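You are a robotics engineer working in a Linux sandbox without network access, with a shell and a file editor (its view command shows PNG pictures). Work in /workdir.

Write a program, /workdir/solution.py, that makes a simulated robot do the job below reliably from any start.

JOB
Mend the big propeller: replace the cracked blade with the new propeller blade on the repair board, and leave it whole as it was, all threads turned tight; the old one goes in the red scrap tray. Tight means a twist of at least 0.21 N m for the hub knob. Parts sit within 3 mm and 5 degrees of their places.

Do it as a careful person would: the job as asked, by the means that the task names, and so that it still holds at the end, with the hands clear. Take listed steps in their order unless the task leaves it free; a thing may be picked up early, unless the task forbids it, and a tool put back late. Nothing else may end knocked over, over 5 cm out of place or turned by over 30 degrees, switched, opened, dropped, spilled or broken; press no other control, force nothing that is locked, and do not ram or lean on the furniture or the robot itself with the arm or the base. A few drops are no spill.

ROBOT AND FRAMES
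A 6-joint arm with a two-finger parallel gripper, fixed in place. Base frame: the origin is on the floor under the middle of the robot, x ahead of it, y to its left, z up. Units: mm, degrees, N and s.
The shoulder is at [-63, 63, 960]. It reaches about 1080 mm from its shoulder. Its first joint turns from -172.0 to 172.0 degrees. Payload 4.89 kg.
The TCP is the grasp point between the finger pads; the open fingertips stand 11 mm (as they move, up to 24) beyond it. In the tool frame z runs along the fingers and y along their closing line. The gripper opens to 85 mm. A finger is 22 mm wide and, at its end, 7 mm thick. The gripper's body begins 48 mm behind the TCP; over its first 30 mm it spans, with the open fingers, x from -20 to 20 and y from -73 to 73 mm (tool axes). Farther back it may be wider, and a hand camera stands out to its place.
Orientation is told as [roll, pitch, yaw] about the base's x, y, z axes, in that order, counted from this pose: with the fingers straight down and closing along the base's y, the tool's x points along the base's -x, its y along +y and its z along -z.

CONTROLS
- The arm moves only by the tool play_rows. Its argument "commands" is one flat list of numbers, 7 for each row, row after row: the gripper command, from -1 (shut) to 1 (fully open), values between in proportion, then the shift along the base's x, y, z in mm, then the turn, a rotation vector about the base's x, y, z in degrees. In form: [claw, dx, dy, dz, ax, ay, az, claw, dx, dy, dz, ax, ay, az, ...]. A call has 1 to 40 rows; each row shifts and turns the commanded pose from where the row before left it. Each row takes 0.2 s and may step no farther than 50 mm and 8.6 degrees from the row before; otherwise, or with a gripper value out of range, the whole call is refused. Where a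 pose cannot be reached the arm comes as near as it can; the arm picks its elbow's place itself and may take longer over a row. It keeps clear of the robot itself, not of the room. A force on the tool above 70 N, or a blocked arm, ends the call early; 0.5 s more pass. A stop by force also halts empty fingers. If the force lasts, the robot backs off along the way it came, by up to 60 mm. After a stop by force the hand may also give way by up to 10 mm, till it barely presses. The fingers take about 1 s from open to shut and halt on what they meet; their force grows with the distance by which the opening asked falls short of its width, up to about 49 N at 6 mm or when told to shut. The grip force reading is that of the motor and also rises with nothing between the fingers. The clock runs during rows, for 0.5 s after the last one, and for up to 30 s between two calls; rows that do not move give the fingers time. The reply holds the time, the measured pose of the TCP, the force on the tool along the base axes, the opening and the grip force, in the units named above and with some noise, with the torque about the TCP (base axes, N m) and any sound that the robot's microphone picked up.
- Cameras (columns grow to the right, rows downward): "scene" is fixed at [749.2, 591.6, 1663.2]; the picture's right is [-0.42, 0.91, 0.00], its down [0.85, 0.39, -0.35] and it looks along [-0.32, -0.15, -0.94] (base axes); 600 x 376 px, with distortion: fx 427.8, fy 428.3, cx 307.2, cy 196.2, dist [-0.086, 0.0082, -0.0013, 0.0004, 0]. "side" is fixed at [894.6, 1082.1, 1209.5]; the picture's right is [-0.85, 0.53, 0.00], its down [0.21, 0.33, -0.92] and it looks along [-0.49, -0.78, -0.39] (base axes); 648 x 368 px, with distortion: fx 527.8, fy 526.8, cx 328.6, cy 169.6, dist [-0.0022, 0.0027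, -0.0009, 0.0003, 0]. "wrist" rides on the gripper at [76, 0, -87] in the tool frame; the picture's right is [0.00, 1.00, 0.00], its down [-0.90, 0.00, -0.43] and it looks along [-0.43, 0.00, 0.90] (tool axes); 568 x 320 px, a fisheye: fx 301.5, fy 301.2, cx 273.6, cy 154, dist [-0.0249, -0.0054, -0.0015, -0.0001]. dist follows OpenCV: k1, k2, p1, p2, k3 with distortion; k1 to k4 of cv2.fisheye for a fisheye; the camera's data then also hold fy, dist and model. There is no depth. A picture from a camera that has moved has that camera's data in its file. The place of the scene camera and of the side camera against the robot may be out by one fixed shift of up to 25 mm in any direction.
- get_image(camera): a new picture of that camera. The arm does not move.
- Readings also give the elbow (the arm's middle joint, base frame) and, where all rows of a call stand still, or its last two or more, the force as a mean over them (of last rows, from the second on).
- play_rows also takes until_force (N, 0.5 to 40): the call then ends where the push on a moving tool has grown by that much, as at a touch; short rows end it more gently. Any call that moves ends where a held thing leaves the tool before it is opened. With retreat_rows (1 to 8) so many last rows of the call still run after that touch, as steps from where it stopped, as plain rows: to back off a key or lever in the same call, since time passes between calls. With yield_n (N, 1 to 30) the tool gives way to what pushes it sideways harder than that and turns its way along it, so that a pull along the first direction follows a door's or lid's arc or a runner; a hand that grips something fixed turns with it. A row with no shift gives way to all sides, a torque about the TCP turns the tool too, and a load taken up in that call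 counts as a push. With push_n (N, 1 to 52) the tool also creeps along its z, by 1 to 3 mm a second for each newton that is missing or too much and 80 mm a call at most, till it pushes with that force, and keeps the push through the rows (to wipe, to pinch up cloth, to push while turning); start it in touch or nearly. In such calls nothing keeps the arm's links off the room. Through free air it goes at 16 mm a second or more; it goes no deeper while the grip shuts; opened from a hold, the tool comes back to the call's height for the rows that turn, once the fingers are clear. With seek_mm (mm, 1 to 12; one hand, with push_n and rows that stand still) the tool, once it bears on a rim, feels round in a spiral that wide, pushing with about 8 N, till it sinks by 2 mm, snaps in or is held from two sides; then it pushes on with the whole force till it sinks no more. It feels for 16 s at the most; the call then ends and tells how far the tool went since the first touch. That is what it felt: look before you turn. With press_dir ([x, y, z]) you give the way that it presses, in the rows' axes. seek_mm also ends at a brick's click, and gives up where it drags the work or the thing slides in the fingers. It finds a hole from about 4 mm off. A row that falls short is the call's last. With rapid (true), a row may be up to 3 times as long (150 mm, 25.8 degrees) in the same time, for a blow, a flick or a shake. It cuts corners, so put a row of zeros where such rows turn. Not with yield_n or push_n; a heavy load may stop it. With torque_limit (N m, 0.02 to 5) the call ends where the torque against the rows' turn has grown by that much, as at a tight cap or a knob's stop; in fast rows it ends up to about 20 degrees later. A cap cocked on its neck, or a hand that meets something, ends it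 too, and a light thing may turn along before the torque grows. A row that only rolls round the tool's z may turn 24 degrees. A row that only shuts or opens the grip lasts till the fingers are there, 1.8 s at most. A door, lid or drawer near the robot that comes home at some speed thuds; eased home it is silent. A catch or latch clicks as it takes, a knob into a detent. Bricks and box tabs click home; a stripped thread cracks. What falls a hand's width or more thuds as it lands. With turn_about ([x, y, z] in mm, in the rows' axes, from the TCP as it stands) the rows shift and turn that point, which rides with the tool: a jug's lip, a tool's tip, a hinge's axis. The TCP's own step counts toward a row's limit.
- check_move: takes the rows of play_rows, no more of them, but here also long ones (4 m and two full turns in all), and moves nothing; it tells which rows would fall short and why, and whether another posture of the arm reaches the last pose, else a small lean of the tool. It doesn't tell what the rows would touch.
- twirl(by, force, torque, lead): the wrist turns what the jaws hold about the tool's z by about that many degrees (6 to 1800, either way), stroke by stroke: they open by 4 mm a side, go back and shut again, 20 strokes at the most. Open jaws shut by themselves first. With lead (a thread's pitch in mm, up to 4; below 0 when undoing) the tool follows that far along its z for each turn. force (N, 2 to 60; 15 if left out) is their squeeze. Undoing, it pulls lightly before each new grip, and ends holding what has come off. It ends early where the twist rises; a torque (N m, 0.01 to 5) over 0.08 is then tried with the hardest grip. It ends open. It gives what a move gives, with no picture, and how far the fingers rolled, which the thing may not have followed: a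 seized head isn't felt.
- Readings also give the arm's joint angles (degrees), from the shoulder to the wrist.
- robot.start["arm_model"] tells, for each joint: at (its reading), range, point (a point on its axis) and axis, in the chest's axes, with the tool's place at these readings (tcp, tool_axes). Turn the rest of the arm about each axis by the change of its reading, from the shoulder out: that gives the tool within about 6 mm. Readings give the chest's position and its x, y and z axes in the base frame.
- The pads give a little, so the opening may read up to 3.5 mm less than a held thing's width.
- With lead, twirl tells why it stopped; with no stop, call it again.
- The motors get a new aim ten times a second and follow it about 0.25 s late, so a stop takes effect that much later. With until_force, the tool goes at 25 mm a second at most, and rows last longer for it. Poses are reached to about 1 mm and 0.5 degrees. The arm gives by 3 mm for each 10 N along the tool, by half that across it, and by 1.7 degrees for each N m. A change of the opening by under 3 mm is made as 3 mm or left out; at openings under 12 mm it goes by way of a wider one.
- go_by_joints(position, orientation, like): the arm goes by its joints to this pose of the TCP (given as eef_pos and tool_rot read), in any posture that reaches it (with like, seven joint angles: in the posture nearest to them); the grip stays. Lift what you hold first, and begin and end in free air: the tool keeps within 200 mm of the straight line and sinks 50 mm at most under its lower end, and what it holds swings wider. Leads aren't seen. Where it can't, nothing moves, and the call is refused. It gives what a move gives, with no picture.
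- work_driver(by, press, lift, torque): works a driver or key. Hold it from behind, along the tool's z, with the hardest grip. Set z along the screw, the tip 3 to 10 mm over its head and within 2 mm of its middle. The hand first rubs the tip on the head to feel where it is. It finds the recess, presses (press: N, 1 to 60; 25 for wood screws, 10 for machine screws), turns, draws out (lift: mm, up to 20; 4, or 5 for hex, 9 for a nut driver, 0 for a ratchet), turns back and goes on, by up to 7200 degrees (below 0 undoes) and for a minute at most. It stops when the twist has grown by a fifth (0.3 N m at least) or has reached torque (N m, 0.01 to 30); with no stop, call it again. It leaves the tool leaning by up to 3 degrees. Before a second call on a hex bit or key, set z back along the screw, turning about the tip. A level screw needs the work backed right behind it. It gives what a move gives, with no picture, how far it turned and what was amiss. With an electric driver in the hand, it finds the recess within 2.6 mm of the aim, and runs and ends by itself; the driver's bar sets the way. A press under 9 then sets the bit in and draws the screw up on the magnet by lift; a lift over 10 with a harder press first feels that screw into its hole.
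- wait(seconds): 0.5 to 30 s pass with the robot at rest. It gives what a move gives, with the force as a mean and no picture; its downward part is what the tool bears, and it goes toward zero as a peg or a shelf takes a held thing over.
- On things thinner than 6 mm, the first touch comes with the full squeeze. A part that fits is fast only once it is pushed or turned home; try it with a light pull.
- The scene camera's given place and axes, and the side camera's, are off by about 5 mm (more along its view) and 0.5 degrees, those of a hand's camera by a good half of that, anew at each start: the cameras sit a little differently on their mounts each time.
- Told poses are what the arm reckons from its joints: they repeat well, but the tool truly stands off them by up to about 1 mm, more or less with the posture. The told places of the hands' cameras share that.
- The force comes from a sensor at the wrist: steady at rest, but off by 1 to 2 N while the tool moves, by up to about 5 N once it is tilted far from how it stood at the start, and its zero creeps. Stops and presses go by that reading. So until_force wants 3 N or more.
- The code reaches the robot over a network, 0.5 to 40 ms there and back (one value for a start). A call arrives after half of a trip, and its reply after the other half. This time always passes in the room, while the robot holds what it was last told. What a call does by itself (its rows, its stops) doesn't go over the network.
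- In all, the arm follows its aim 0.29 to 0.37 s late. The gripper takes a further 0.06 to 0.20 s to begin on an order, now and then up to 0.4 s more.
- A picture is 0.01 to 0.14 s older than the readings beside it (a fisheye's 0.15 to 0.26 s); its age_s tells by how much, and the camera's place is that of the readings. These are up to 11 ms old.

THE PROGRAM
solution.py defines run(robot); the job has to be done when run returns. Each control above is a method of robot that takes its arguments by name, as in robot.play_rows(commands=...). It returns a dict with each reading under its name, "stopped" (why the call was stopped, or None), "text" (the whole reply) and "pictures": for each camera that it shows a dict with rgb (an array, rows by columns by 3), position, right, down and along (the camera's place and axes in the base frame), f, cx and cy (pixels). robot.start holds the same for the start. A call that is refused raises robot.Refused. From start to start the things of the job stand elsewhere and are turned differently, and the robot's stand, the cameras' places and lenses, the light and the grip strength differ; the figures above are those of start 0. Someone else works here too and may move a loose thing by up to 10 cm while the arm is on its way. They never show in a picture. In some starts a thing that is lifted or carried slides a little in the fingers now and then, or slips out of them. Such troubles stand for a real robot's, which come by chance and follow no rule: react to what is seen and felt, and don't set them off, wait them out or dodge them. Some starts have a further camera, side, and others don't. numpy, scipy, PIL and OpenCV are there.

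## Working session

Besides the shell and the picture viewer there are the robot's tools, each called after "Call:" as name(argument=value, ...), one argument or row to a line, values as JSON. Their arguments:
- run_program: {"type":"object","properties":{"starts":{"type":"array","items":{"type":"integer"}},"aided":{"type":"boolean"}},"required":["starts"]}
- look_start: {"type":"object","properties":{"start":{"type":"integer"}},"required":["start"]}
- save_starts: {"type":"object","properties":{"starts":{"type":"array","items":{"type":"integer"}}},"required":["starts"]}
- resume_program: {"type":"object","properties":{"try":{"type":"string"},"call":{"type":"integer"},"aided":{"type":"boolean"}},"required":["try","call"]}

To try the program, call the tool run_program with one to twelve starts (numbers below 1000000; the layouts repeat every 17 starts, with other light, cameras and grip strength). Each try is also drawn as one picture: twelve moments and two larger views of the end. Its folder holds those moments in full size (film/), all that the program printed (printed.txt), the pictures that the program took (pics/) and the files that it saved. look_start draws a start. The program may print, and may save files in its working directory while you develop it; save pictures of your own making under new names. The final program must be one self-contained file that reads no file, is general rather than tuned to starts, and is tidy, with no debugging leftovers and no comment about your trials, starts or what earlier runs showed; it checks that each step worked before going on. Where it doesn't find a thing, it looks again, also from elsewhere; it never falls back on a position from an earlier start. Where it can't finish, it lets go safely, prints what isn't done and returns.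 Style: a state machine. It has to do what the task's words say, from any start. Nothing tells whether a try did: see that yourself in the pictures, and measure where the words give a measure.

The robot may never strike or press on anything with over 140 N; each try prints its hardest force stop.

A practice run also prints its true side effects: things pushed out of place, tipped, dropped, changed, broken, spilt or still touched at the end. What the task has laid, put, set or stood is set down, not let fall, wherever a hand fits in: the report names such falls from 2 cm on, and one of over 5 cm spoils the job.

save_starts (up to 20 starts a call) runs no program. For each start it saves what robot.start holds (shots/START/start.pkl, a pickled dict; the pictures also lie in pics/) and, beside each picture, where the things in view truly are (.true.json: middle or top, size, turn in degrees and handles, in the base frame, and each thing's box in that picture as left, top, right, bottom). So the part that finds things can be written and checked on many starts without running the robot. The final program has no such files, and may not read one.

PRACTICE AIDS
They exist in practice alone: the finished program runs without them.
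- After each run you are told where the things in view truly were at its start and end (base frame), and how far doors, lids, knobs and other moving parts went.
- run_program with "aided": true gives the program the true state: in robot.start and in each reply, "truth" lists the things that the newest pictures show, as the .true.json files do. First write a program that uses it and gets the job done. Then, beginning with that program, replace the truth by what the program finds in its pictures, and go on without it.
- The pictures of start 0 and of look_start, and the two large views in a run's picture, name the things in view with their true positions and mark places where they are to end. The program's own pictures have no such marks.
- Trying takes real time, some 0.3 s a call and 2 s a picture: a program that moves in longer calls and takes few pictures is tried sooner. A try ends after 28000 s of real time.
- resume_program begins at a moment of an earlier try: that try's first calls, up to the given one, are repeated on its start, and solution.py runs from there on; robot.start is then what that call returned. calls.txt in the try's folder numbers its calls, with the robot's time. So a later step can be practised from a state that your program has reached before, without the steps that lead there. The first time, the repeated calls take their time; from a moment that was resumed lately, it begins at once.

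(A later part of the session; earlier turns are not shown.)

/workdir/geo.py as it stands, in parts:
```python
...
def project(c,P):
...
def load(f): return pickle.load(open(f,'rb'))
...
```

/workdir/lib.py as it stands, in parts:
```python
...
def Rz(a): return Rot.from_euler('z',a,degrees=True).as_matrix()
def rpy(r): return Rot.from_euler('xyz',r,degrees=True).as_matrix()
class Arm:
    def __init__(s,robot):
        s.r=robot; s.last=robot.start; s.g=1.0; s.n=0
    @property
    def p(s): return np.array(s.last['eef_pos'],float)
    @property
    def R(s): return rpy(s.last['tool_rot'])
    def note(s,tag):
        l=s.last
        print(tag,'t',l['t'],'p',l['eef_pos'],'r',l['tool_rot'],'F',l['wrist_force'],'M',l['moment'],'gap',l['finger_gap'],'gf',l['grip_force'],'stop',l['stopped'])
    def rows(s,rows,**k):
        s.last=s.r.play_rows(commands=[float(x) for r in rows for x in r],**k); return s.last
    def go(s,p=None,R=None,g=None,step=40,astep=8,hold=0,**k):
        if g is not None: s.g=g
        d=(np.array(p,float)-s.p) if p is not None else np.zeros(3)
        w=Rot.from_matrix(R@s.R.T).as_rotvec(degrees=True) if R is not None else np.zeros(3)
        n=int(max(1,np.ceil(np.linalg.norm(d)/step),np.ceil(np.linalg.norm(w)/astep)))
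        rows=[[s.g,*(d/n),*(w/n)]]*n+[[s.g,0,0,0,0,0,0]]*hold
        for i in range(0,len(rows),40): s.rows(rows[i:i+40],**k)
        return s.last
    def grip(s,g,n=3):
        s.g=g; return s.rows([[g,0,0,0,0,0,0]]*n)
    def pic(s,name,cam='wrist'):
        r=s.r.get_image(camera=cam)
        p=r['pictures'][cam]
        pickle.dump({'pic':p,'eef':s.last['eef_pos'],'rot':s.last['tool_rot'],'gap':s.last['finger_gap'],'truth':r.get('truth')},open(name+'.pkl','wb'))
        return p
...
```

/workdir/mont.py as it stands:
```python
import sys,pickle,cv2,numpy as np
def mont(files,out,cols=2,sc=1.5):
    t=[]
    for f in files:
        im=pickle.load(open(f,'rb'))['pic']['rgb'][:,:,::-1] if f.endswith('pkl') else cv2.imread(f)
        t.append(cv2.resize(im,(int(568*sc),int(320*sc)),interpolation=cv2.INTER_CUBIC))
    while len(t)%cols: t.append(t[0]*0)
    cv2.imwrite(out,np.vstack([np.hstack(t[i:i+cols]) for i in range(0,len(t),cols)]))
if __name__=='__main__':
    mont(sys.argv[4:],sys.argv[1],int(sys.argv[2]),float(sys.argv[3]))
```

```bash
cd /workdir; cat >> lib.py <<'E'
def G(w): return 2*w/85-1
def tr(a):
    r=a.r.get_image(camera='scene')
    t=r['truth']; t=t['things'] if isinstance(t,dict) else t
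    print('   ',[(x['name'][:9],x.get('centre'),x.get('yaw'),x.get('tilt')) for x in t if x['name'] in('hub knob','hub yoke','cracked blade','propeller blade')])
H=np.array([633.,604.6,0]); u=np.array([.7071,-.7071,0]); v=np.array([.7071,.7071,0]); Z=np.array([0,0,1.])
Y=Rz(-45)
E
cat lib.py > solution.py; cat >> solution.py <<'E'
def run(robot):
    a=Arm(robot); a.g=-1
    a.go(a.p+Z*30,hold=2); a.note('up'); a.pic('k1')
    K=H+u*30-v*130
    a.go(K+Z*893,Y,hold=2); a.pic('k2')
    a.go(K+Z*795,Y,hold=2); a.pic('k3')
    a.go(K+Z*780,step=1,until_force=4); a.note('knob down')
    a.grip(G(45),4); a.go(K+Z*880,Y); tr(a)
    a.go(H+Z*880+u*30,Y,g=G(85),hold=3); a.pic('y0')
    a.go(H+Z*860,Y,g=G(35),hold=3); a.pic('y1')
    a.go(H+Z*841.5,Y,hold=2); a.note('at yoke'); a.grip(-1,6); a.note('grip'); a.pic('y2')
    a.go(H+Z*857,Y,step=2,hold=2); a.note('lift'); a.pic('y3')
    a.go(H+Z*885,Y,hold=2); a.note('lift'); a.pic('y4'); tr(a)
    P=H-u*20-v*80
    a.go(P+Z*885,Y); a.go(P+Z*795,Y,hold=2); a.pic('y5')
    a.go(P+Z*780,step=1,until_force=4); a.note('yoke down')
    a.grip(G(35),4); a.go(P+Z*880,Y); tr(a)
    a.go(H+Z*880+u*60,Y,g=G(85),hold=3); a.pic('b0')
    a.go(H+Z*860+u*25,Y,g=G(35),hold=3); a.pic('b1')
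    a.go(H+Z*833.5+u*25,Y,hold=2); a.note('at blade'); a.grip(-1,6); a.note('grip'); a.pic('b2')
    a.go(H+Z*855+u*25,Y,step=2,hold=2); a.note('lift'); a.pic('b3')
    a.go(H+Z*885+u*25,Y,hold=2); a.note('lift'); a.pic('b4'); tr(a)
    T=H+u*(180.5-72)-v*121
    a.go(T+Z*885,Y); a.go(T+Z*805,Y,hold=2); a.pic('b5')
    a.go(T+Z*780,step=1,until_force=4); a.note('blade down')
    a.grip(G(30),4); a.go(T+Z*880,Y); tr(a); a.pic('b6')
    a.go(H+Z*880+u*60,Y,g=G(85),hold=3); a.pic('h0')
    a.go(H+Z*860+u*25,Rz(45),hold=3); a.pic('h1')
    a.go(H+Z*880+u*25,Rz(45))
    a.go(H+Z*850+u*25-v*10,Rz(45)@rpy([0,-30,0]),hold=3); a.note('tilt'); a.pic('h2')
    a.go(H+Z*900+u*25,Y)
E
```

```text
(no output)
```

Call:
resume_program(
  try="005_start0",
  call=34,
  aided=true,
)

```text
start 0: the program ran to its end; ended at 361 s after 67 calls; force stops 0; side effects: none; picture: runs/006_start0/film.png
truly, at the start (base frame, mm): propeller blade middle [564.0, 674.0, 812.0], turned 135.0 degrees; propeller blade middle [426.0, 642.0, 778.0], turned -45.0 degrees; hub yoke middle [633.0, 605.0, 820.0], turned -45.0 degrees; hub knob middle [633.0, 605.0, 832.0], turned -45.0 degrees; cracked blade middle [702.0, 536.0, 812.0], turned -45.0 degrees; scrap top [675.0, 392.0, 766.0], turned -45.0 degrees
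truly, at the end (base frame, mm): propeller blade middle [570.0, 679.0, 815.0], turned 133.0 degrees; propeller blade middle [425.0, 641.0, 778.0], turned -46.0 degrees; hub yoke middle [638.0, 609.0, 823.0], turned -45.0 degrees; hub knob middle [567.0, 584.0, 769.0], turned 38.0 degrees; cracked blade middle [706.0, 539.0, 815.0], turned -45.0 degrees; scrap top [682.0, 384.0, 766.0], turned -44.0 degrees; propeller stand middle [636.0, 607.0, 800.0], turned -45.0 degrees; repair board middle [591.0, 562.0, 767.0], turned -45.0 degrees; lock nut middle [716.0, 778.0, 877.0], turned -45.0 degrees; aisle side propeller middle [700.0, 785.0, 870.0], turned -45.0 degrees; aisle side small motor middle [716.0, 778.0, 857.0], turned to 0.0 degrees (shut 0.0, open 360.0); red scrap tray middle [682.0, 384.0, 775.0], turned -44.0 degrees; lock nut middle [913.0, 726.0, 877.0], turned -45.0 degrees; outer propeller middle [913.0, 710.0, 870.0], turned -45.0 degrees; outer small motor middle [913.0, 726.0, 857.0], turned to -0.0 degrees (shut 0.0, open 360.0); cream flight battery middle [795.0, 879.0, 881.0], turned -45.0 degrees
truly, parts that move: aisle side small motor turns from 0 (shut) to 360 (open) degrees: 0 at the start, 0 to 0 on the way, 0 at the end; outer small motor turns from 0 (shut) to 360 (open) degrees: -0 at the start, -0 to -0 on the way, -0 at the end
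, 790.7] r [2.0, 0.0, -150.2] F [-0.3, -0.5, -0.2] M [0.08, -0.07, 0.01] gap 35.2 gf 0.1 stop None
grip t 270.5 p [568.7, 502.0, 791.0] r [2.0, 0.0, -150.2] F [-0.3, -0.2, 0.9] M [-0.01, -0.11, 0.0] gap 26.9 gf 48.4 stop None
lift t 286.1 p [543.7, 619.7, 825.9] r [14.5, 0.3, -137.7] F [-0.6, 0.0, 0.3] M [0.02, -0.09, 0.03] gap 26.9 gf 49.1 stop None
lift t 287.0 p [543.7, 619.7, 825.9] r [14.5, 0.3, -137.7] F [-0.3, 0.2, 0.5] M [-0.01, -0.05, 0.02] gap 26.9 gf 49.0 stop None
    [('propeller', [564.0, 674.0, 812.0], 135.0, 0), ('propeller', [425.0, 641.0, 778.0], -46.0, 0), ('hub yoke', [633.0, 605.0, 820.0], -45.0, 0), ('hub knob', [546.0, 614.0, 805.0], 42.0, 12), ('cracked b', [702.0, 535.0, 812.0], -45.0, 0)]
yoke down t 301.4 p [555.7, 585.3, 793.3] r [15.5, 0.0, -139.7] F [0.1, 0.8, 0.0] M [-0.13, 0.0, 0.01] gap 26.9 gf 48.7 stop stopped in row 27: the force on the tool changed by as much as was asked; the commanded pose now lies on the row's line, as far along as the tool got
    [('propeller', [564.0, 674.0, 812.0], 135.0, 0), ('propeller', [425.0, 641.0, 778.0], -46.0, 0), ('hub yoke', [633.0, 605.0, 820.0], -45.0, 0), ('hub knob', [559.0, 578.0, 769.0], 40.0, 0), ('cracked b', [702.0, 535.0, 812.0], -45.0, 0)]
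at blade t 307.5 p [554.2, 588.2, 794.5] r [15.9, -0.1, -139.7] F [0.1, 1.0, -0.4] M [-0.16, -0.01, -0.02] gap 35.5 gf 0.1 stop None
grip t 310.1 p [553.8, 590.0, 799.1] r [15.8, 0.1, -139.6] F [-2.3, 3.8, 8.0] M [-0.21, -0.05, -0.03] gap 0.0 gf 39.0 stop None
lift t 317.0 p [551.3, 605.7, 805.0] r [18.6, -1.8, -137.8] F [0.2, 1.1, -0.6] M [-0.18, -0.02, -0.03] gap 0.0 gf 34.2 stop None
lift t 317.8 p [550.3, 606.4, 806.0] r [18.6, -1.8, -137.8] F [0.0, 1.1, 0.2] M [-0.15, -0.02, -0.02] gap 0.0 gf 34.8 stop None
    [('propeller', [564.0, 674.0, 812.0], 135.0, 0), ('propeller', [425.0, 641.0, 778.0], -46.0, 0), ('hub yoke', [633.0, 604.0, 820.0], -45.0, 0), ('hub knob', [564.0, 574.0, 769.0], 40.0, 0), ('cracked b', [702.0, 535.0, 812.0], -45.0, 0)]
blade down t 345.0 p [585.3, 518.6, 795.1] r [21.1, -1.9, -143.4] F [0.1, 0.5, 0.0] M [-0.08, 0.01, 0.02] gap 0.0 gf 34.3 stop None
    [('propeller', [564.0, 674.0, 812.0], 135.0, 0), ('propeller', [425.0, 641.0, 778.0], -46.0, 0), ('hub yoke', [633.0, 604.0, 820.0], -45.0, 0), ('hub knob', [564.0, 574.0, 769.0], 40.0, 0), ('cracked b', [702.0, 535.0, 812.0], -45.0, 0)]
tilt t 357.8 p [643.6, 579.1, 850.3] r [-0.2, -30.0, 45.2] F [0.1, -0.6, 0.8] M [0.02, 0.01, 0.03] gap 84.8 gf 0.2 stop None
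```

```bash
cd /workdir; cut -c1-260 runs/006_start0/printed.txt | head -12; sed -n 34,48p runs/006_start0/calls.txt
```

```text
up t 224.3 p [633.2, 604.0, 893.3] r [0.5, 0.2, -175.4] F [-0.6, -0.3, -0.3] M [0.05, -0.11, -0.02] gap 26.4 gf 49.3 stop None
knob down t 259.9 p [568.9, 496.9, 789.8] r [1.5, 0.1, -150.8] F [0.0, -1.2, 1.4] M [0.08, -0.01, -0.01] gap 26.4 gf 48.6 stop stopped in row 33: the force on the tool changed by as much as was asked; the commanded pose now lies on the row's line, as far along
    [('propeller', [564.0, 674.0, 812.0], 135.0, 0), ('propeller', [425.0, 641.0, 778.0], -46.0, 0), ('hub yoke', [633.0, 605.0, 820.0], -45.0, 0), ('hub knob', [569.0, 498.0, 769.0], 29.0, 0), ('cracked b', [702.0, 535.0, 812.0], -45.0, 0)]
at yoke t 267.9 p [568.6, 502.1, 790.7] r [2.0, 0.0, -150.2] F [-0.3, -0.5, -0.2] M [0.08, -0.07, 0.01] gap 35.2 gf 0.1 stop None
grip t 270.5 p [568.7, 502.0, 791.0] r [2.0, 0.0, -150.2] F [-0.3, -0.2, 0.9] M [-0.01, -0.11, 0.0] gap 26.9 gf 48.4 stop None
lift t 286.1 p [543.7, 619.7, 825.9] r [14.5, 0.3, -137.7] F [-0.6, 0.0, 0.3] M [0.02, -0.09, 0.03] gap 26.9 gf 49.1 stop None
lift t 287.0 p [543.7, 619.7, 825.9] r [14.5, 0.3, -137.7] F [-0.3, 0.2, 0.5] M [-0.01, -0.05, 0.02] gap 26.9 gf 49.0 stop None
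    [('propeller', [564.0, 674.0, 812.0], 135.0, 0), ('propeller', [425.0, 641.0, 778.0], -46.0, 0), ('hub yoke', [633.0, 605.0, 820.0], -45.0, 0), ('hub knob', [546.0, 614.0, 805.0], 42.0, 12), ('cracked b', [702.0, 535.0, 812.0], -45.0, 0)]
yoke down t 301.4 p [555.7, 585.3, 793.3] r [15.5, 0.0, -139.7] F [0.1, 0.8, 0.0] M [-0.13, 0.0, 0.01] gap 26.9 gf 48.7 stop stopped in row 27: the force on the tool changed by as much as was asked; the commanded pose now lies on the row's line, as far along a
    [('propeller', [564.0, 674.0, 812.0], 135.0, 0), ('propeller', [425.0, 641.0, 778.0], -46.0, 0), ('hub yoke', [633.0, 605.0, 820.0], -45.0, 0), ('hub knob', [559.0, 578.0, 769.0], 40.0, 0), ('cracked b', [702.0, 535.0, 812.0], -45.0, 0)]
at blade t 307.5 p [554.2, 588.2, 794.5] r [15.9, -0.1, -139.7] F [0.1, 1.0, -0.4] M [-0.16, -0.01, -0.02] gap 35.5 gf 0.1 stop None
grip t 310.1 p [553.8, 590.0, 799.1] r [15.8, 0.1, -139.6] F [-2.3, 3.8, 8.0] M [-0.21, -0.05, -0.03] gap 0.0 gf 39.0 stop None
34 223.1 s get_image
35 224.3 s play_rows
36 224.3 s get_image
37 225.8 s play_rows
38 225.8 s get_image
39 226.6 s play_rows
40 226.6 s get_image
41 235.4 s play_rows
42 244.0 s play_rows
43 252.8 s play_rows
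44 259.9 s play_rows
45 262.6 s play_rows
46 264.2 s play_rows
47 264.2 s get_image
48 265.6 s play_rows
```

```bash
cd /workdir; python3 - <<'E'
s=open('lib.py').read()
a=s.index("    def go("); b=s.index("    def grip(")
s=s[:a]+'''    @property
    def yaw(s):
        j=s.last['joint angles']; y=s.last['tool_rot'][2]; e=j[0]-j[6]
        return y+360*round((e-y)/360)
    def go(s,p=None,yaw=None,g=None,step=40,astep=8,hold=0,tilt=(0,0),**k):
        if g is not None: s.g=g
        d=(np.array(p,float)-s.p) if p is not None else np.zeros(3)
        y0=s.yaw; t0=np.array(s.last['tool_rot'][:2])
        if yaw is None: yaw=y0; tilt=t0
        e0=np.array([*t0,y0]); e1=np.array([*tilt,yaw])
        n=int(max(1,np.ceil(np.linalg.norm(d)/step),np.ceil(np.linalg.norm(e1-e0)/astep)))
        Rs=[rpy(e0+(e1-e0)*i/n) for i in range(n+1)]
        rows=[[s.g,*(d/n),*Rot.from_matrix(Rs[i+1]@Rs[i].T).as_rotvec(degrees=True)] for i in range(n)]+[[s.g,0,0,0,0,0,0]]*hold
        for i in range(0,len(rows),40):
            s.rows(rows[i:i+40],**k)
            if s.last['stopped']: break
        if s.last['stopped'] and not k: raise RuntimeError(s.last['text'])
        return s.last
'''+s[b:]
s=s.replace("Y=Rz(-45)","Y=-45").replace("'stop',l['stopped'])","'stop',(l['stopped'] or '')[:40])")
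open('lib.py','w').write(s)
t=open('solution.py').read(); t=t[t.index('def run(robot)'):]
t=t.replace("Rz(45)@rpy([0,-30,0])","45,tilt=(0,-30)").replace("Rz(45)","45")
open('solution.py','w').write(s+t)
E
```

```text
(no output)
```

Call:
resume_program(
  try="005_start0",
  call=34,
  aided=true,
)

```text
start 0: the program ran to its end; ended at 291 s after 57 calls; force stops 0; side effects: none; picture: runs/007_start0/film.png
truly, at the start (base frame, mm): propeller blade middle [564.0, 674.0, 812.0], turned 135.0 degrees; propeller blade middle [426.0, 642.0, 778.0], turned -45.0 degrees; hub yoke middle [633.0, 605.0, 820.0], turned -45.0 degrees; hub knob middle [633.0, 605.0, 832.0], turned -45.0 degrees; cracked blade middle [702.0, 536.0, 812.0], turned -45.0 degrees; scrap top [675.0, 392.0, 766.0], turned -45.0 degrees
truly, at the end (base frame, mm): propeller blade middle [564.0, 674.0, 812.0], turned 135.0 degrees; propeller blade middle [425.0, 641.0, 778.0], turned -46.0 degrees; hub yoke middle [562.0, 563.0, 766.0], turned -45.0 degrees; hub knob middle [563.0, 491.0, 769.0], turned 135.0 degrees; cracked blade middle [675.0, 392.0, 772.0], turned -45.0 degrees; scrap top [675.0, 392.0, 766.0], turned -45.0 degrees; propeller stand middle [633.0, 604.0, 797.0], turned -45.0 degrees; repair board middle [590.0, 562.0, 767.0], turned -45.0 degrees; lock nut middle [716.0, 778.0, 877.0], turned -45.0 degrees; aisle side propeller middle [700.0, 785.0, 870.0], turned -45.0 degrees; aisle side small motor middle [716.0, 778.0, 857.0], turned to 0.0 degrees (shut 0.0, open 360.0); red scrap tray middle [675.0, 392.0, 775.0], turned -45.0 degrees; lock nut middle [913.0, 726.0, 877.0], turned -45.0 degrees; outer propeller middle [913.0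, 710.0, 870.0], turned -45.0 degrees; outer small motor middle [913.0, 726.0, 857.0], turned to -0.0 degrees (shut 0.0, open 360.0); cream flight battery middle [795.0, 879.0, 881.0], turned -45.0 degrees
truly, parts that move: aisle side small motor turns from 0 (shut) to 360 (open) degrees: 0 at the start, 0 to 0 on the way, 0 at the end; outer small motor turns from 0 (shut) to 360 (open) degrees: -0 at the start, -0 to -0 on the way, -0 at the end; battery strap turns from 0 (shut) to 150 (open) degrees: -0 at the start, -0 to -0 on the way, -0 at the end
5.0, 0), ('hub knob', [563.0, 491.0, 769.0], 135.0, 0), ('cracked b', [702.0, 535.0, 812.0], -45.0, 0)]
at yoke t 243.2 p [633.0, 604.6, 841.0] r [0.2, 0.3, -44.9] F [0.5, -0.1, 0.2] M [0.03, 0.03, 0.0] gap 34.7 gf 0.1 stop 
grip t 246.0 p [633.0, 604.6, 841.1] r [0.2, 0.3, -44.9] F [0.3, -0.2, 0.3] M [0.05, 0.01, 0.0] gap 17.9 gf 48.8 stop 
lift t 248.7 p [633.0, 604.5, 857.4] r [0.0, -0.2, -44.9] F [1.0, -0.8, -0.8] M [0.12, 0.12, -0.02] gap 17.9 gf 49.4 stop 
lift t 249.9 p [633.4, 604.9, 885.2] r [-0.1, 0.0, -44.9] F [-0.2, -0.4, -0.3] M [0.05, -0.04, -0.03] gap 17.9 gf 48.7 stop 
    [('propeller', [564.0, 674.0, 812.0], 135.0, 0), ('propeller', [425.0, 641.0, 778.0], -46.0, 0), ('hub yoke', [633.0, 605.0, 864.0], -45.0, 0), ('hub knob', [563.0, 491.0, 769.0], 135.0, 0), ('cracked b', [702.0, 535.0, 812.0], -45.0, 0)]
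yoke down t 255.8 p [562.4, 562.8, 787.3] r [0.0, 0.2, -45.0] F [0.5, 0.0, -0.4] M [0.0, 0.02, 0.0] gap 17.9 gf 48.8 stop stopped in row 12: the force on the tool
    [('propeller', [564.0, 674.0, 812.0], 135.0, 0), ('propeller', [425.0, 641.0, 778.0], -46.0, 0), ('hub yoke', [562.0, 563.0, 766.0], -45.0, 0), ('hub knob', [563.0, 491.0, 769.0], 135.0, 0), ('cracked b', [702.0, 535.0, 812.0], -45.0, 0)]
at blade t 263.4 p [650.8, 586.8, 833.7] r [0.0, 0.1, -44.9] F [0.4, -0.5, 0.6] M [0.08, 0.02, 0.01] gap 34.7 gf 0.0 stop 
grip t 265.8 p [650.8, 586.7, 833.7] r [0.0, 0.0, -44.9] F [0.3, -1.0, 0.6] M [0.13, 0.0, 0.0] gap 17.9 gf 48.5 stop 
lift t 269.0 p [650.8, 586.7, 854.4] r [0.0, 0.1, -44.9] F [0.4, -0.4, 0.0] M [0.09, 0.05, -0.02] gap 17.9 gf 48.4 stop 
lift t 270.3 p [650.9, 586.8, 885.2] r [0.0, 0.1, -45.4] F [0.6, -0.7, -0.3] M [0.12, 0.07, -0.01] gap 17.9 gf 48.9 stop 
    [('propeller', [564.0, 674.0, 812.0], 135.0, 0), ('propeller', [425.0, 641.0, 778.0], -46.0, 0), ('hub yoke', [562.0, 563.0, 766.0], -45.0, 0), ('hub knob', [563.0, 491.0, 769.0], 135.0, 0), ('cracked b', [701.0, 535.0, 864.0], -46.0, 0)]
blade down t 276.8 p [624.1, 443.1, 793.7] r [0.1, 0.1, -44.9] F [0.0, -0.4, 0.7] M [0.03, -0.07, 0.01] gap 17.9 gf 49.5 stop stopped in row 15: the force on the tool
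    [('propeller', [564.0, 674.0, 812.0], 135.0, 0), ('propeller', [425.0, 641.0, 778.0], -46.0, 0), ('hub yoke', [562.0, 563.0, 766.0], -45.0, 0), ('hub knob', [563.0, 491.0, 769.0], 135.0, 0), ('cracked b', [675.0, 392.0, 772.0], -45.0, 0)]
tilt t 288.4 p [643.9, 580.2, 850.2] r [0.3, -29.8, 45.0] F [-0.3, -0.4, 0.7] M [0.0, -0.04, -0.01] gap 85.1 gf 0.0 stop
```

```bash
cd /workdir; R=runs/007_start0; tail -2 $R/calls.txt; python3 mont.py v/a.png 3 1.1 $R/k1.pkl $R/k3.pkl $R/y0.pkl $R/y2.pkl $R/y3.pkl $R/y4.pkl $R/b0.pkl $R/b2.pkl $R/b3.pkl $R/b4.pkl $R/b5.pkl $R/b6.pkl; python3 - <<'E'
from geo import *
R='runs/007_start0/'
t=[]
for f,(x,y) in [('h0',(274,110)),('h1',(310,200)),('h2',(310,170)),('y0',(274,110))]:
    d=load(R+f+'.pkl'); c=d['pic']
    x,y=project(c,np.array([633,604.6,815])+U*12).astype(int)
    im=cv2.copyMakeBorder(c['rgb'][:,:,::-1],100,100,100,100,0)
    t.append(cv2.resize(im[y+100-65:y+100+65,x+100-90:x+100+90],None,fx=4,fy=4,interpolation=cv2.INTER_CUBIC))
cv2.imwrite('v/b.png',np.vstack([np.hstack(t[:2]),np.hstack(t[2:])]))
E
```

```text
90 288.4 s get_image
91 291.5 s play_rows
```

View /workdir/v/a.png

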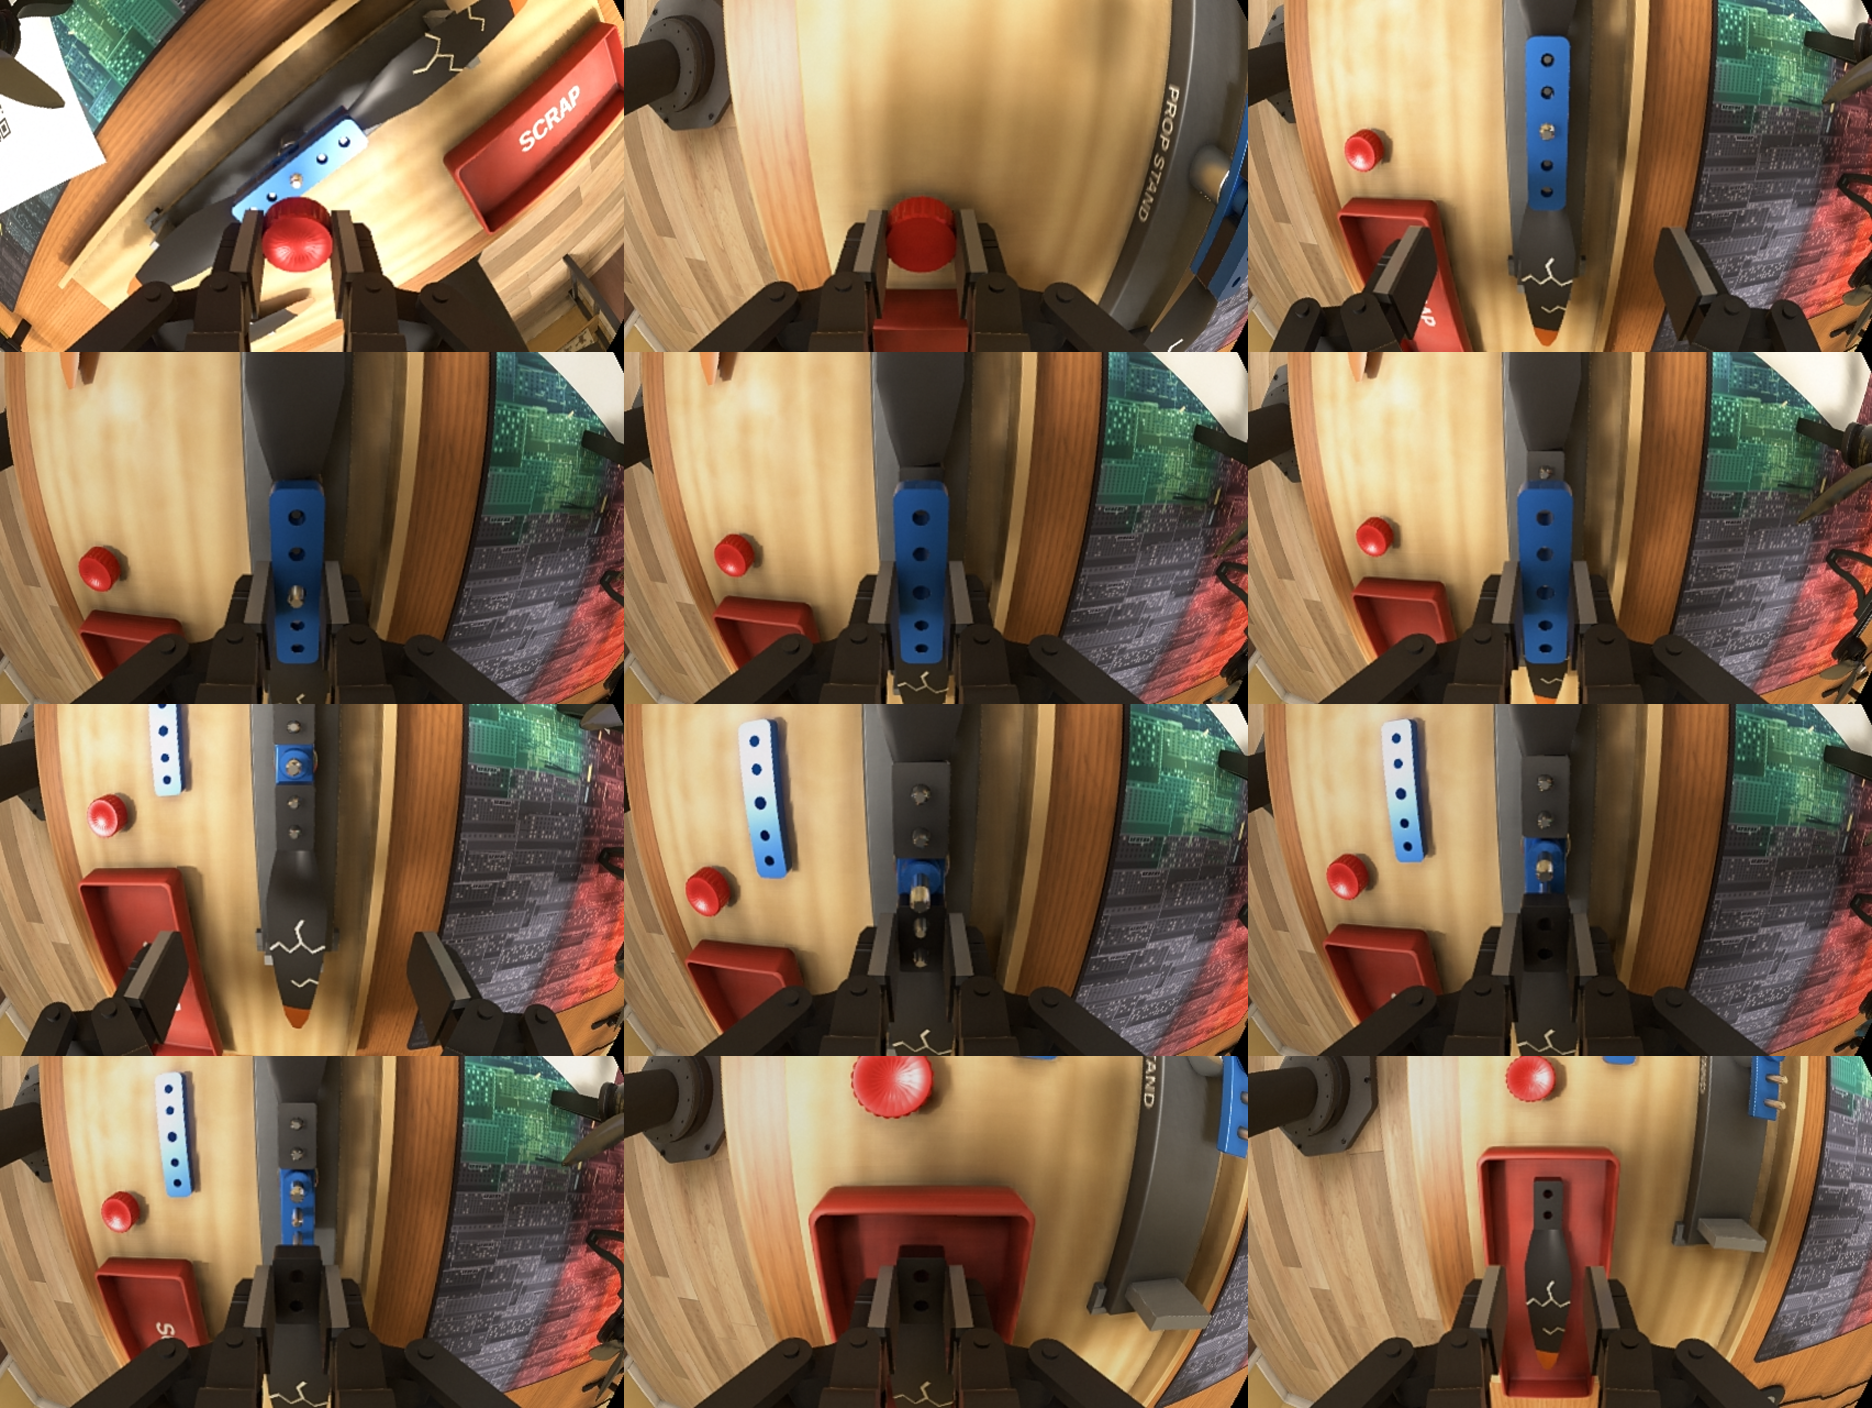

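View /workdir/v/b.png

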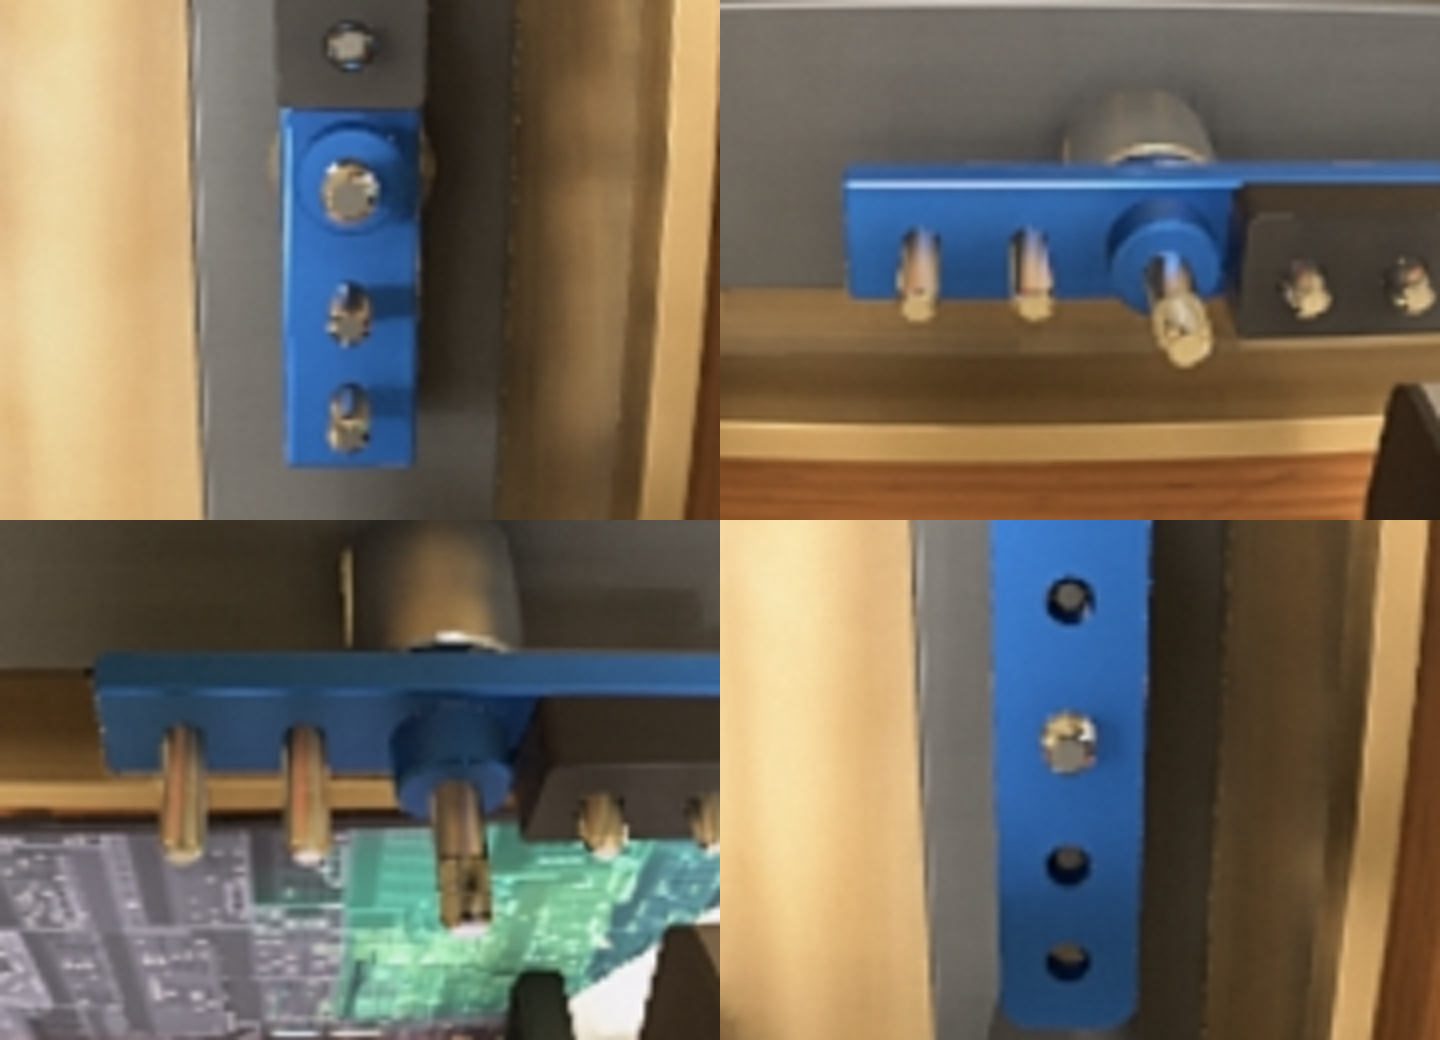

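```bash
cd /workdir; cat lib.py > solution.py; cat >> solution.py <<'E'
def run(robot):
    a=Arm(robot)
    n=np.array([np.cos(np.radians(-46)),np.sin(np.radians(-46)),0])
    N=np.array([425.3,641.0,0])-n*72.5
    a.go(N+Z*880,-46,g=G(35)); a.go(N+Z*830,-46,hold=2); a.pic('n0')
    a.go(N+Z*799.5,-46,hold=2); a.note('at new'); a.grip(-1,6); a.note('grip'); a.pic('n1')
    a.go(N+Z*880,-46,hold=2); a.pic('n2'); tr(a)
    B=H+u*25
    a.go(B+Z*880,Y); a.go(B+Z*852,Y,hold=2);a.go(B+Z*852,Y,hold=2); a.note('above'); a.pic('n3'); tr(a)
    a.go(B+Z*828,step=1,until_force=6); a.note('down'); a.pic('n4'); tr(a)
    a.grip(G(30),4); a.go(B+Z*880,Y); tr(a)
    P=H-u*20-v*80
    a.go(P+Z*880,Y,g=G(35)); a.go(P+Z*787.5,Y,hold=2); a.grip(-1,6); a.note('grip')
    a.go(P+Z*880,Y);a.go(H+Z*880,Y); a.go(H+Z*862,Y,hold=2);a.go(H+Z*862,Y,hold=2); a.note('above'); a.pic('m0')
    a.go(H+Z*836,step=1,until_force=6); a.note('down'); a.pic('m1'); tr(a)
    a.grip(G(30),4); a.go(H+Z*880,Y); tr(a)
    K=H+u*30-v*130
    a.go(K+Z*880,Y,g=G(45)); a.go(K+Z*787.5,Y,hold=2); a.grip(-1,6); a.note('grip')
    a.go(K+Z*880,Y);a.go(H+Z*880,Y); a.go(H+Z*862,Y,hold=2);a.go(H+Z*862,Y,hold=2); a.note('above'); a.pic('m2')
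    a.go(H+Z*845,step=1,until_force=5); a.note('down'); a.pic('m3'); tr(a)
    for i in range(5):
        a.last=robot.twirl(by=1800,force=15,lead=1.0,torque=0.3); a.note('tw'); t=a.last['text']; print(t[t.index('fingers rolled'):]); tr(a)
        if a.last['stopped']: break
    a.pic('m4')
E
```

```text
(no output)
```

Call:
resume_program(
  try="007_start0",
  call=91,
  aided=true,
)

```text
start 0: the program ran to its end; ended at 505 s after 52 calls; force stops 0; side effects: none; picture: runs/008_start0/film.png
truly, at the start (base frame, mm): propeller blade middle [564.0, 674.0, 812.0], turned 135.0 degrees; propeller blade middle [426.0, 642.0, 778.0], turned -45.0 degrees; hub yoke middle [633.0, 605.0, 820.0], turned -45.0 degrees; hub knob middle [633.0, 605.0, 832.0], turned -45.0 degrees; cracked blade middle [702.0, 536.0, 812.0], turned -45.0 degrees; scrap top [675.0, 392.0, 766.0], turned -45.0 degrees
truly, at the end (base frame, mm): propeller blade middle [564.0, 674.0, 812.0], turned 135.0 degrees; propeller blade middle [702.0, 535.0, 812.0], turned -45.0 degrees; hub yoke middle [633.0, 605.0, 820.0], turned -45.0 degrees; hub knob middle [633.0, 604.0, 832.0], turned -142.0 degrees; cracked blade middle [675.0, 392.0, 772.0], turned -45.0 degrees; scrap top [675.0, 392.0, 766.0], turned -45.0 degrees; propeller stand middle [633.0, 604.0, 797.0], turned -45.0 degrees; repair board middle [590.0, 562.0, 767.0], turned -45.0 degrees; aisle side small motor middle [716.0, 778.0, 857.0], turned to 0.0 degrees (shut 0.0, open 360.0); lock nut middle [716.0, 778.0, 877.0], turned -45.0 degrees; aisle side propeller middle [700.0, 785.0, 870.0], turned -45.0 degrees; red scrap tray middle [675.0, 392.0, 775.0], turned -45.0 degrees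; outer propeller middle [913.0, 710.0, 870.0], turned -45.0 degrees; phone middle [676.0, 922.0, 828.0], turned -48.0 degrees; cream flight battery middle [795.0, 879.0, 881.0], turned -45.0 degrees; long-legged drone middle [846.0, 872.0, 828.0], turned -45.0 degrees
truly, parts that move: aisle side small motor turns from 0 (shut) to 360 (open) degrees: 0 at the start, 0 to 0 on the way, 0 at the end; aisle side heavy motor turns from 0 (shut) to 360 (open) degrees: 0 at the start, 0 to 0 on the way, 0 at the end; receiver record button slides from 0 (shut) to 1 (open) mm: -0 at the start, -0 to -0 on the way, -0 at the end; outer small motor turns from 0 (shut) to 360 (open) degrees: -0 at the start, -0 to -0 on the way, -0 at the end; battery strap turns from 0 (shut) to 150 (open) degrees: -0 at the start, -0 to -0 on the way, -0 at the end
02, 0.02] gap 17.9 gf 49.1 stop stopped in row 24: the force on the tool
    [('propeller', [564.0, 674.0, 812.0], 135.0, 0), ('propeller', [702.0, 535.0, 812.0], -45.0, 0), ('hub yoke', [633.0, 605.0, 821.0], -45.0, 0), ('hub knob', [563.0, 491.0, 769.0], 135.0, 0), ('cracked b', [675.0, 392.0, 772.0], -45.0, 0)]
    [('propeller', [564.0, 674.0, 812.0], 135.0, 0), ('propeller', [702.0, 535.0, 812.0], -45.0, 0), ('hub yoke', [633.0, 605.0, 820.0], -45.0, 0), ('hub knob', [563.0, 491.0, 769.0], 135.0, 0), ('cracked b', [675.0, 392.0, 772.0], -45.0, 0)]
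grip t 337.4 p [562.2, 492.3, 787.3] r [-0.4, 0.0, -45.0] F [0.7, -0.3, 0.0] M [0.03, 0.09, 0.02] gap 26.4 gf 48.4 stop 
above t 342.4 p [632.9, 603.9, 862.4] r [0.0, -0.2, -45.1] F [-0.1, -0.3, -0.2] M [0.05, -0.03, 0.0] gap 26.4 gf 49.3 stop 
down t 344.6 p [632.8, 604.4, 856.1] r [0.0, -0.2, -45.1] F [0.1, -0.1, -0.3] M [0.06, -0.01, 0.01] gap 26.4 gf 48.6 stop stopped in row 8: the force on the tool 
    [('propeller', [564.0, 673.0, 812.0], 135.0, 0), ('propeller', [702.0, 535.0, 812.0], -45.0, 0), ('hub yoke', [633.0, 605.0, 820.0], -45.0, 0), ('hub knob', [633.0, 604.0, 838.0], 135.0, 0), ('cracked b', [675.0, 392.0, 772.0], -45.0, 0)]
tw t 408.2 p [633.1, 603.6, 853.9] r [-0.9, -0.5, -114.9] F [1.0, 0.4, -0.1] M [-0.04, 0.14, 0.01] gap 40.8 gf 0.0 stop 
fingers rolled: 970.0
strokes: 6
    [('propeller', [564.0, 673.0, 812.0], 135.0, 0), ('propeller', [702.0, 535.0, 812.0], -45.0, 0), ('hub yoke', [633.0, 605.0, 820.0], -45.0, 0), ('hub knob', [633.0, 604.0, 835.0], -115.0, 0), ('cracked b', [675.0, 392.0, 772.0], -45.0, 0)]
tw t 470.8 p [633.2, 603.8, 851.4] r [-0.3, 0.3, -115.3] F [0.1, -0.1, -0.2] M [0.01, 0.0, -0.01] gap 40.8 gf 0.1 stop 
fingers rolled: 900.0
strokes: 6
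    [('propeller', [564.0, 674.0, 812.0], 135.0, 0), ('propeller', [702.0, 535.0, 812.0], -45.0, 0), ('hub yoke', [633.0, 605.0, 820.0], -45.0, 0), ('hub knob', [633.0, 604.0, 833.0], 65.0, 0), ('cracked b', [675.0, 392.0, 772.0], -45.0, 0)]
tw t 505.3 p [633.1, 603.9, 851.0] r [0.4, 0.4, 38.9] F [-0.1, -0.9, 0.0] M [0.15, -0.02, -0.01] gap 40.8 gf 0.2 stop the twist at the wrist rose to the torqu
fingers rolled: 182.0
strokes: 4
stopped: the twist at the wrist rose to the torque asked for
    [('propeller', [564.0, 674.0, 812.0], 135.0, 0), ('propeller', [702.0, 535.0, 812.0], -45.0, 0), ('hub yoke', [633.0, 605.0, 820.0], -45.0, 0), ('hub knob', [633.0, 604.0, 832.0], -142.0, 0), ('cracked b', [675.0, 392.0, 772.0], -45.0, 0)]
```

```bash
cd /workdir; cat lib.py > solution.py; cat >> solution.py <<'E'
class W:
    def __init__(s,a): s.a=a; s.k={}; s.take(a.r.start); s.n=0
    def take(s,r):
        t=r['truth']; t=t['things'] if isinstance(t,dict) else t
        for x in t:
            n=x['name']
            if n=='propeller blade':
                n='good' if abs(abs(x['yaw'])-135)<20 and x['centre'][2]>805 else 'new'
            if n in('good','new','hub knob','hub yoke','cracked blade','scrap'):
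                c=np.array(x.get('centre',x.get('top')),float)
                s.k[n]=(c,x['yaw'],x.get('tilt',0))
    def pic(s,name,*show):
        r=s.a.r.get_image(camera='wrist'); s.take(r); l=s.a.last
        pickle.dump({'pic':r['pictures']['wrist'],'eef':l['eef_pos'],'rot':l['tool_rot'],'gap':l['finger_gap'],'truth':r.get('truth'),'known':dict(s.k)},open('%02d_%s.pkl'%(s.n,name),'wb')); s.n+=1
        for n in show:
            c,y,t=s.k[n]; print(name,n,c,y,t,'rel',np.round(Rz(-s.a.yaw)@(c-s.a.p),1),'gap',l['finger_gap'],(l['stopped'] or '')[:60])
def dirv(y): return np.array([np.cos(np.radians(y)),np.sin(np.radians(y)),0])
def run(robot):
    a=Arm(robot); w=W(a)
    H=w.k['hub yoke'][0]*[1,1,0]
    def go(*x,**k):
        try: a.go(*x,**k)
        except RuntimeError as e: print('STOP',a.last['stopped'],a.last['eef_pos'])
    go(H+Z*1020-v*60,45,hold=2); w.pic('over','new','scrap')
    go(H+Z*880-u*20,135,hold=2); w.pic('cal')
    go(H+Z*930+v*40,90,hold=2); w.pic('cal')
    go(H+Z*880,45,hold=2); w.pic('cal')
    go(H+Z*930-v*30+u*30,0,hold=2); w.pic('cal')
    go(H+Z*880+u*20,-45,hold=2); w.pic('cal')
    go(H+Z*880,-45,g=-1,hold=5); go(H+Z*870,-45); go(H+Z*855,step=1,until_force=4); a.note('touch'); go(H+Z*880,-45); a.grip(G(50),4)
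    go(H+Z*850.5,hold=2); w.pic('atknob')
    for i in range(5):
        a.last=robot.twirl(by=-1800,force=15,lead=-1.0)
        if a.last['stopped']: break
    a.g=-1; a.note('off'); w.pic('knoboff','hub knob')
    go(a.p+Z*25,hold=2); w.pic('knobup','hub knob')
    K=H+u*30-v*130
    go(K+Z*885,Y); go(K+Z*800,Y,hold=2); w.pic('knobcarry','hub knob')
    go(K+Z*780,step=1,until_force=4); a.grip(G(45),4); go(K+Z*880,Y)
    go(H+Z*865+u*10,Y,g=G(40),hold=3); w.pic('yokeon','hub knob')
    go(H+Z*841.5,Y,hold=2); a.grip(-1,6); w.pic('yokegrip','hub yoke')
    go(H+Z*862,Y,step=3,hold=2); w.pic('yokeup','hub yoke')
    P=H-u*20-v*80
    go(P+Z*865,Y); go(P+Z*797,Y,hold=2); w.pic('yokecarry','hub yoke')
    go(P+Z*780,step=1,until_force=4); a.grip(G(35),4); go(P+Z*880,Y)
    go(H+Z*860+u*25,Y,g=G(35),hold=3); w.pic('rootson','hub yoke')
    go(H+Z*833.5+u*25,Y,hold=2); a.grip(-1,6); w.pic('oldgrip','cracked blade')
    go(H+Z*865+u*25,Y,step=3,hold=2); w.pic('oldup','cracked blade','scrap')
    c,y,_=w.k['scrap']; T=c*[1,1,0]-dirv(y)*72
    go(T+Z*865,y,hold=2); w.pic('oldcarry','cracked blade','scrap')
    c,y,_=w.k['scrap']; T=c*[1,1,0]-dirv(y)*72
    go(T+Z*805,y,hold=2); w.pic('oldlow','cracked blade','scrap')
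    go(T+Z*780,step=1,until_force=4); a.grip(G(30),4); go(T+Z*880,Y)
    go(H+Z*1020-v*60,45,hold=2); w.pic('over','new','scrap','cracked blade','hub yoke','hub knob')
    for hh in (880,830):
        c,y,_=w.k['new']; N=c*[1,1,0]-dirv(y)*72.5
        go(N+Z*hh+dirv(y)*(hh-830)*.8,y,g=G(40),hold=3); w.pic('newlook','new')
    c,y,_=w.k['new']; N=c*[1,1,0]-dirv(y)*72.5
    go(N+Z*(c[2]+21.5),y,hold=2); a.grip(-1,6); w.pic('newgrip','new')
    go(N+Z*865,y,hold=2); w.pic('newup','new')
    B=H+u*25
    go(B+Z*865,Y); go(B+Z*852,Y,hold=2); go(B+Z*852,Y,hold=2); w.pic('newcarry','new')
    go(B+Z*828,step=1,until_force=6); a.note('down'); w.pic('newdown','new')
    a.grip(G(30),4); go(B+Z*865,Y,hold=2); w.pic('newon','new')
    for hh in (865,820):
        c,y,_=w.k['hub yoke']; P=c*[1,1,0]
        go(P+Z*hh,y,g=G(40),hold=3); w.pic('yokelook','hub yoke')
    c,y,_=w.k['hub yoke']; P=c*[1,1,0]
    go(P+Z*787.5,y,hold=2); a.grip(-1,6); w.pic('yokegrip','hub yoke')
    go(P+Z*865,y); go(H+Z*865,Y); go(H+Z*862,Y,hold=2); go(H+Z*862,Y,hold=2); w.pic('yokecarry','hub yoke')
    go(H+Z*836,step=1,until_force=6); a.note('down'); w.pic('yokedown','hub yoke')
    a.grip(G(30),4); go(H+Z*870,Y)
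    for hh in (870,820):
        c,y,_=w.k['hub knob']; K=c*[1,1,0]
        go(K+Z*hh,Y,g=G(50),hold=3); w.pic('knoblook','hub knob')
    c,y,_=w.k['hub knob']; K=c*[1,1,0]
    go(K+Z*787.5,Y,hold=2); a.grip(-1,6); w.pic('knobgrip','hub knob')
    go(K+Z*870,Y); go(H+Z*870,Y); go(H+Z*862,Y,hold=2); go(H+Z*862,Y,hold=2); w.pic('knobcarry','hub knob')
    go(H+Z*845,step=1,until_force=5); a.note('down')
    for i in range(4):
        a.last=robot.twirl(by=1800,force=15,lead=1.0,torque=0.3); t=a.last['text']; print(t[t.index('fingers rolled'):].replace('\n',' '))
        if a.last['stopped']: break
    a.g=G(50); go(a.p+Z*40); go(H+Z*890,45,hold=2); w.pic('end','hub knob','hub yoke','new','cracked blade')
E
```

```text
(no output)
```

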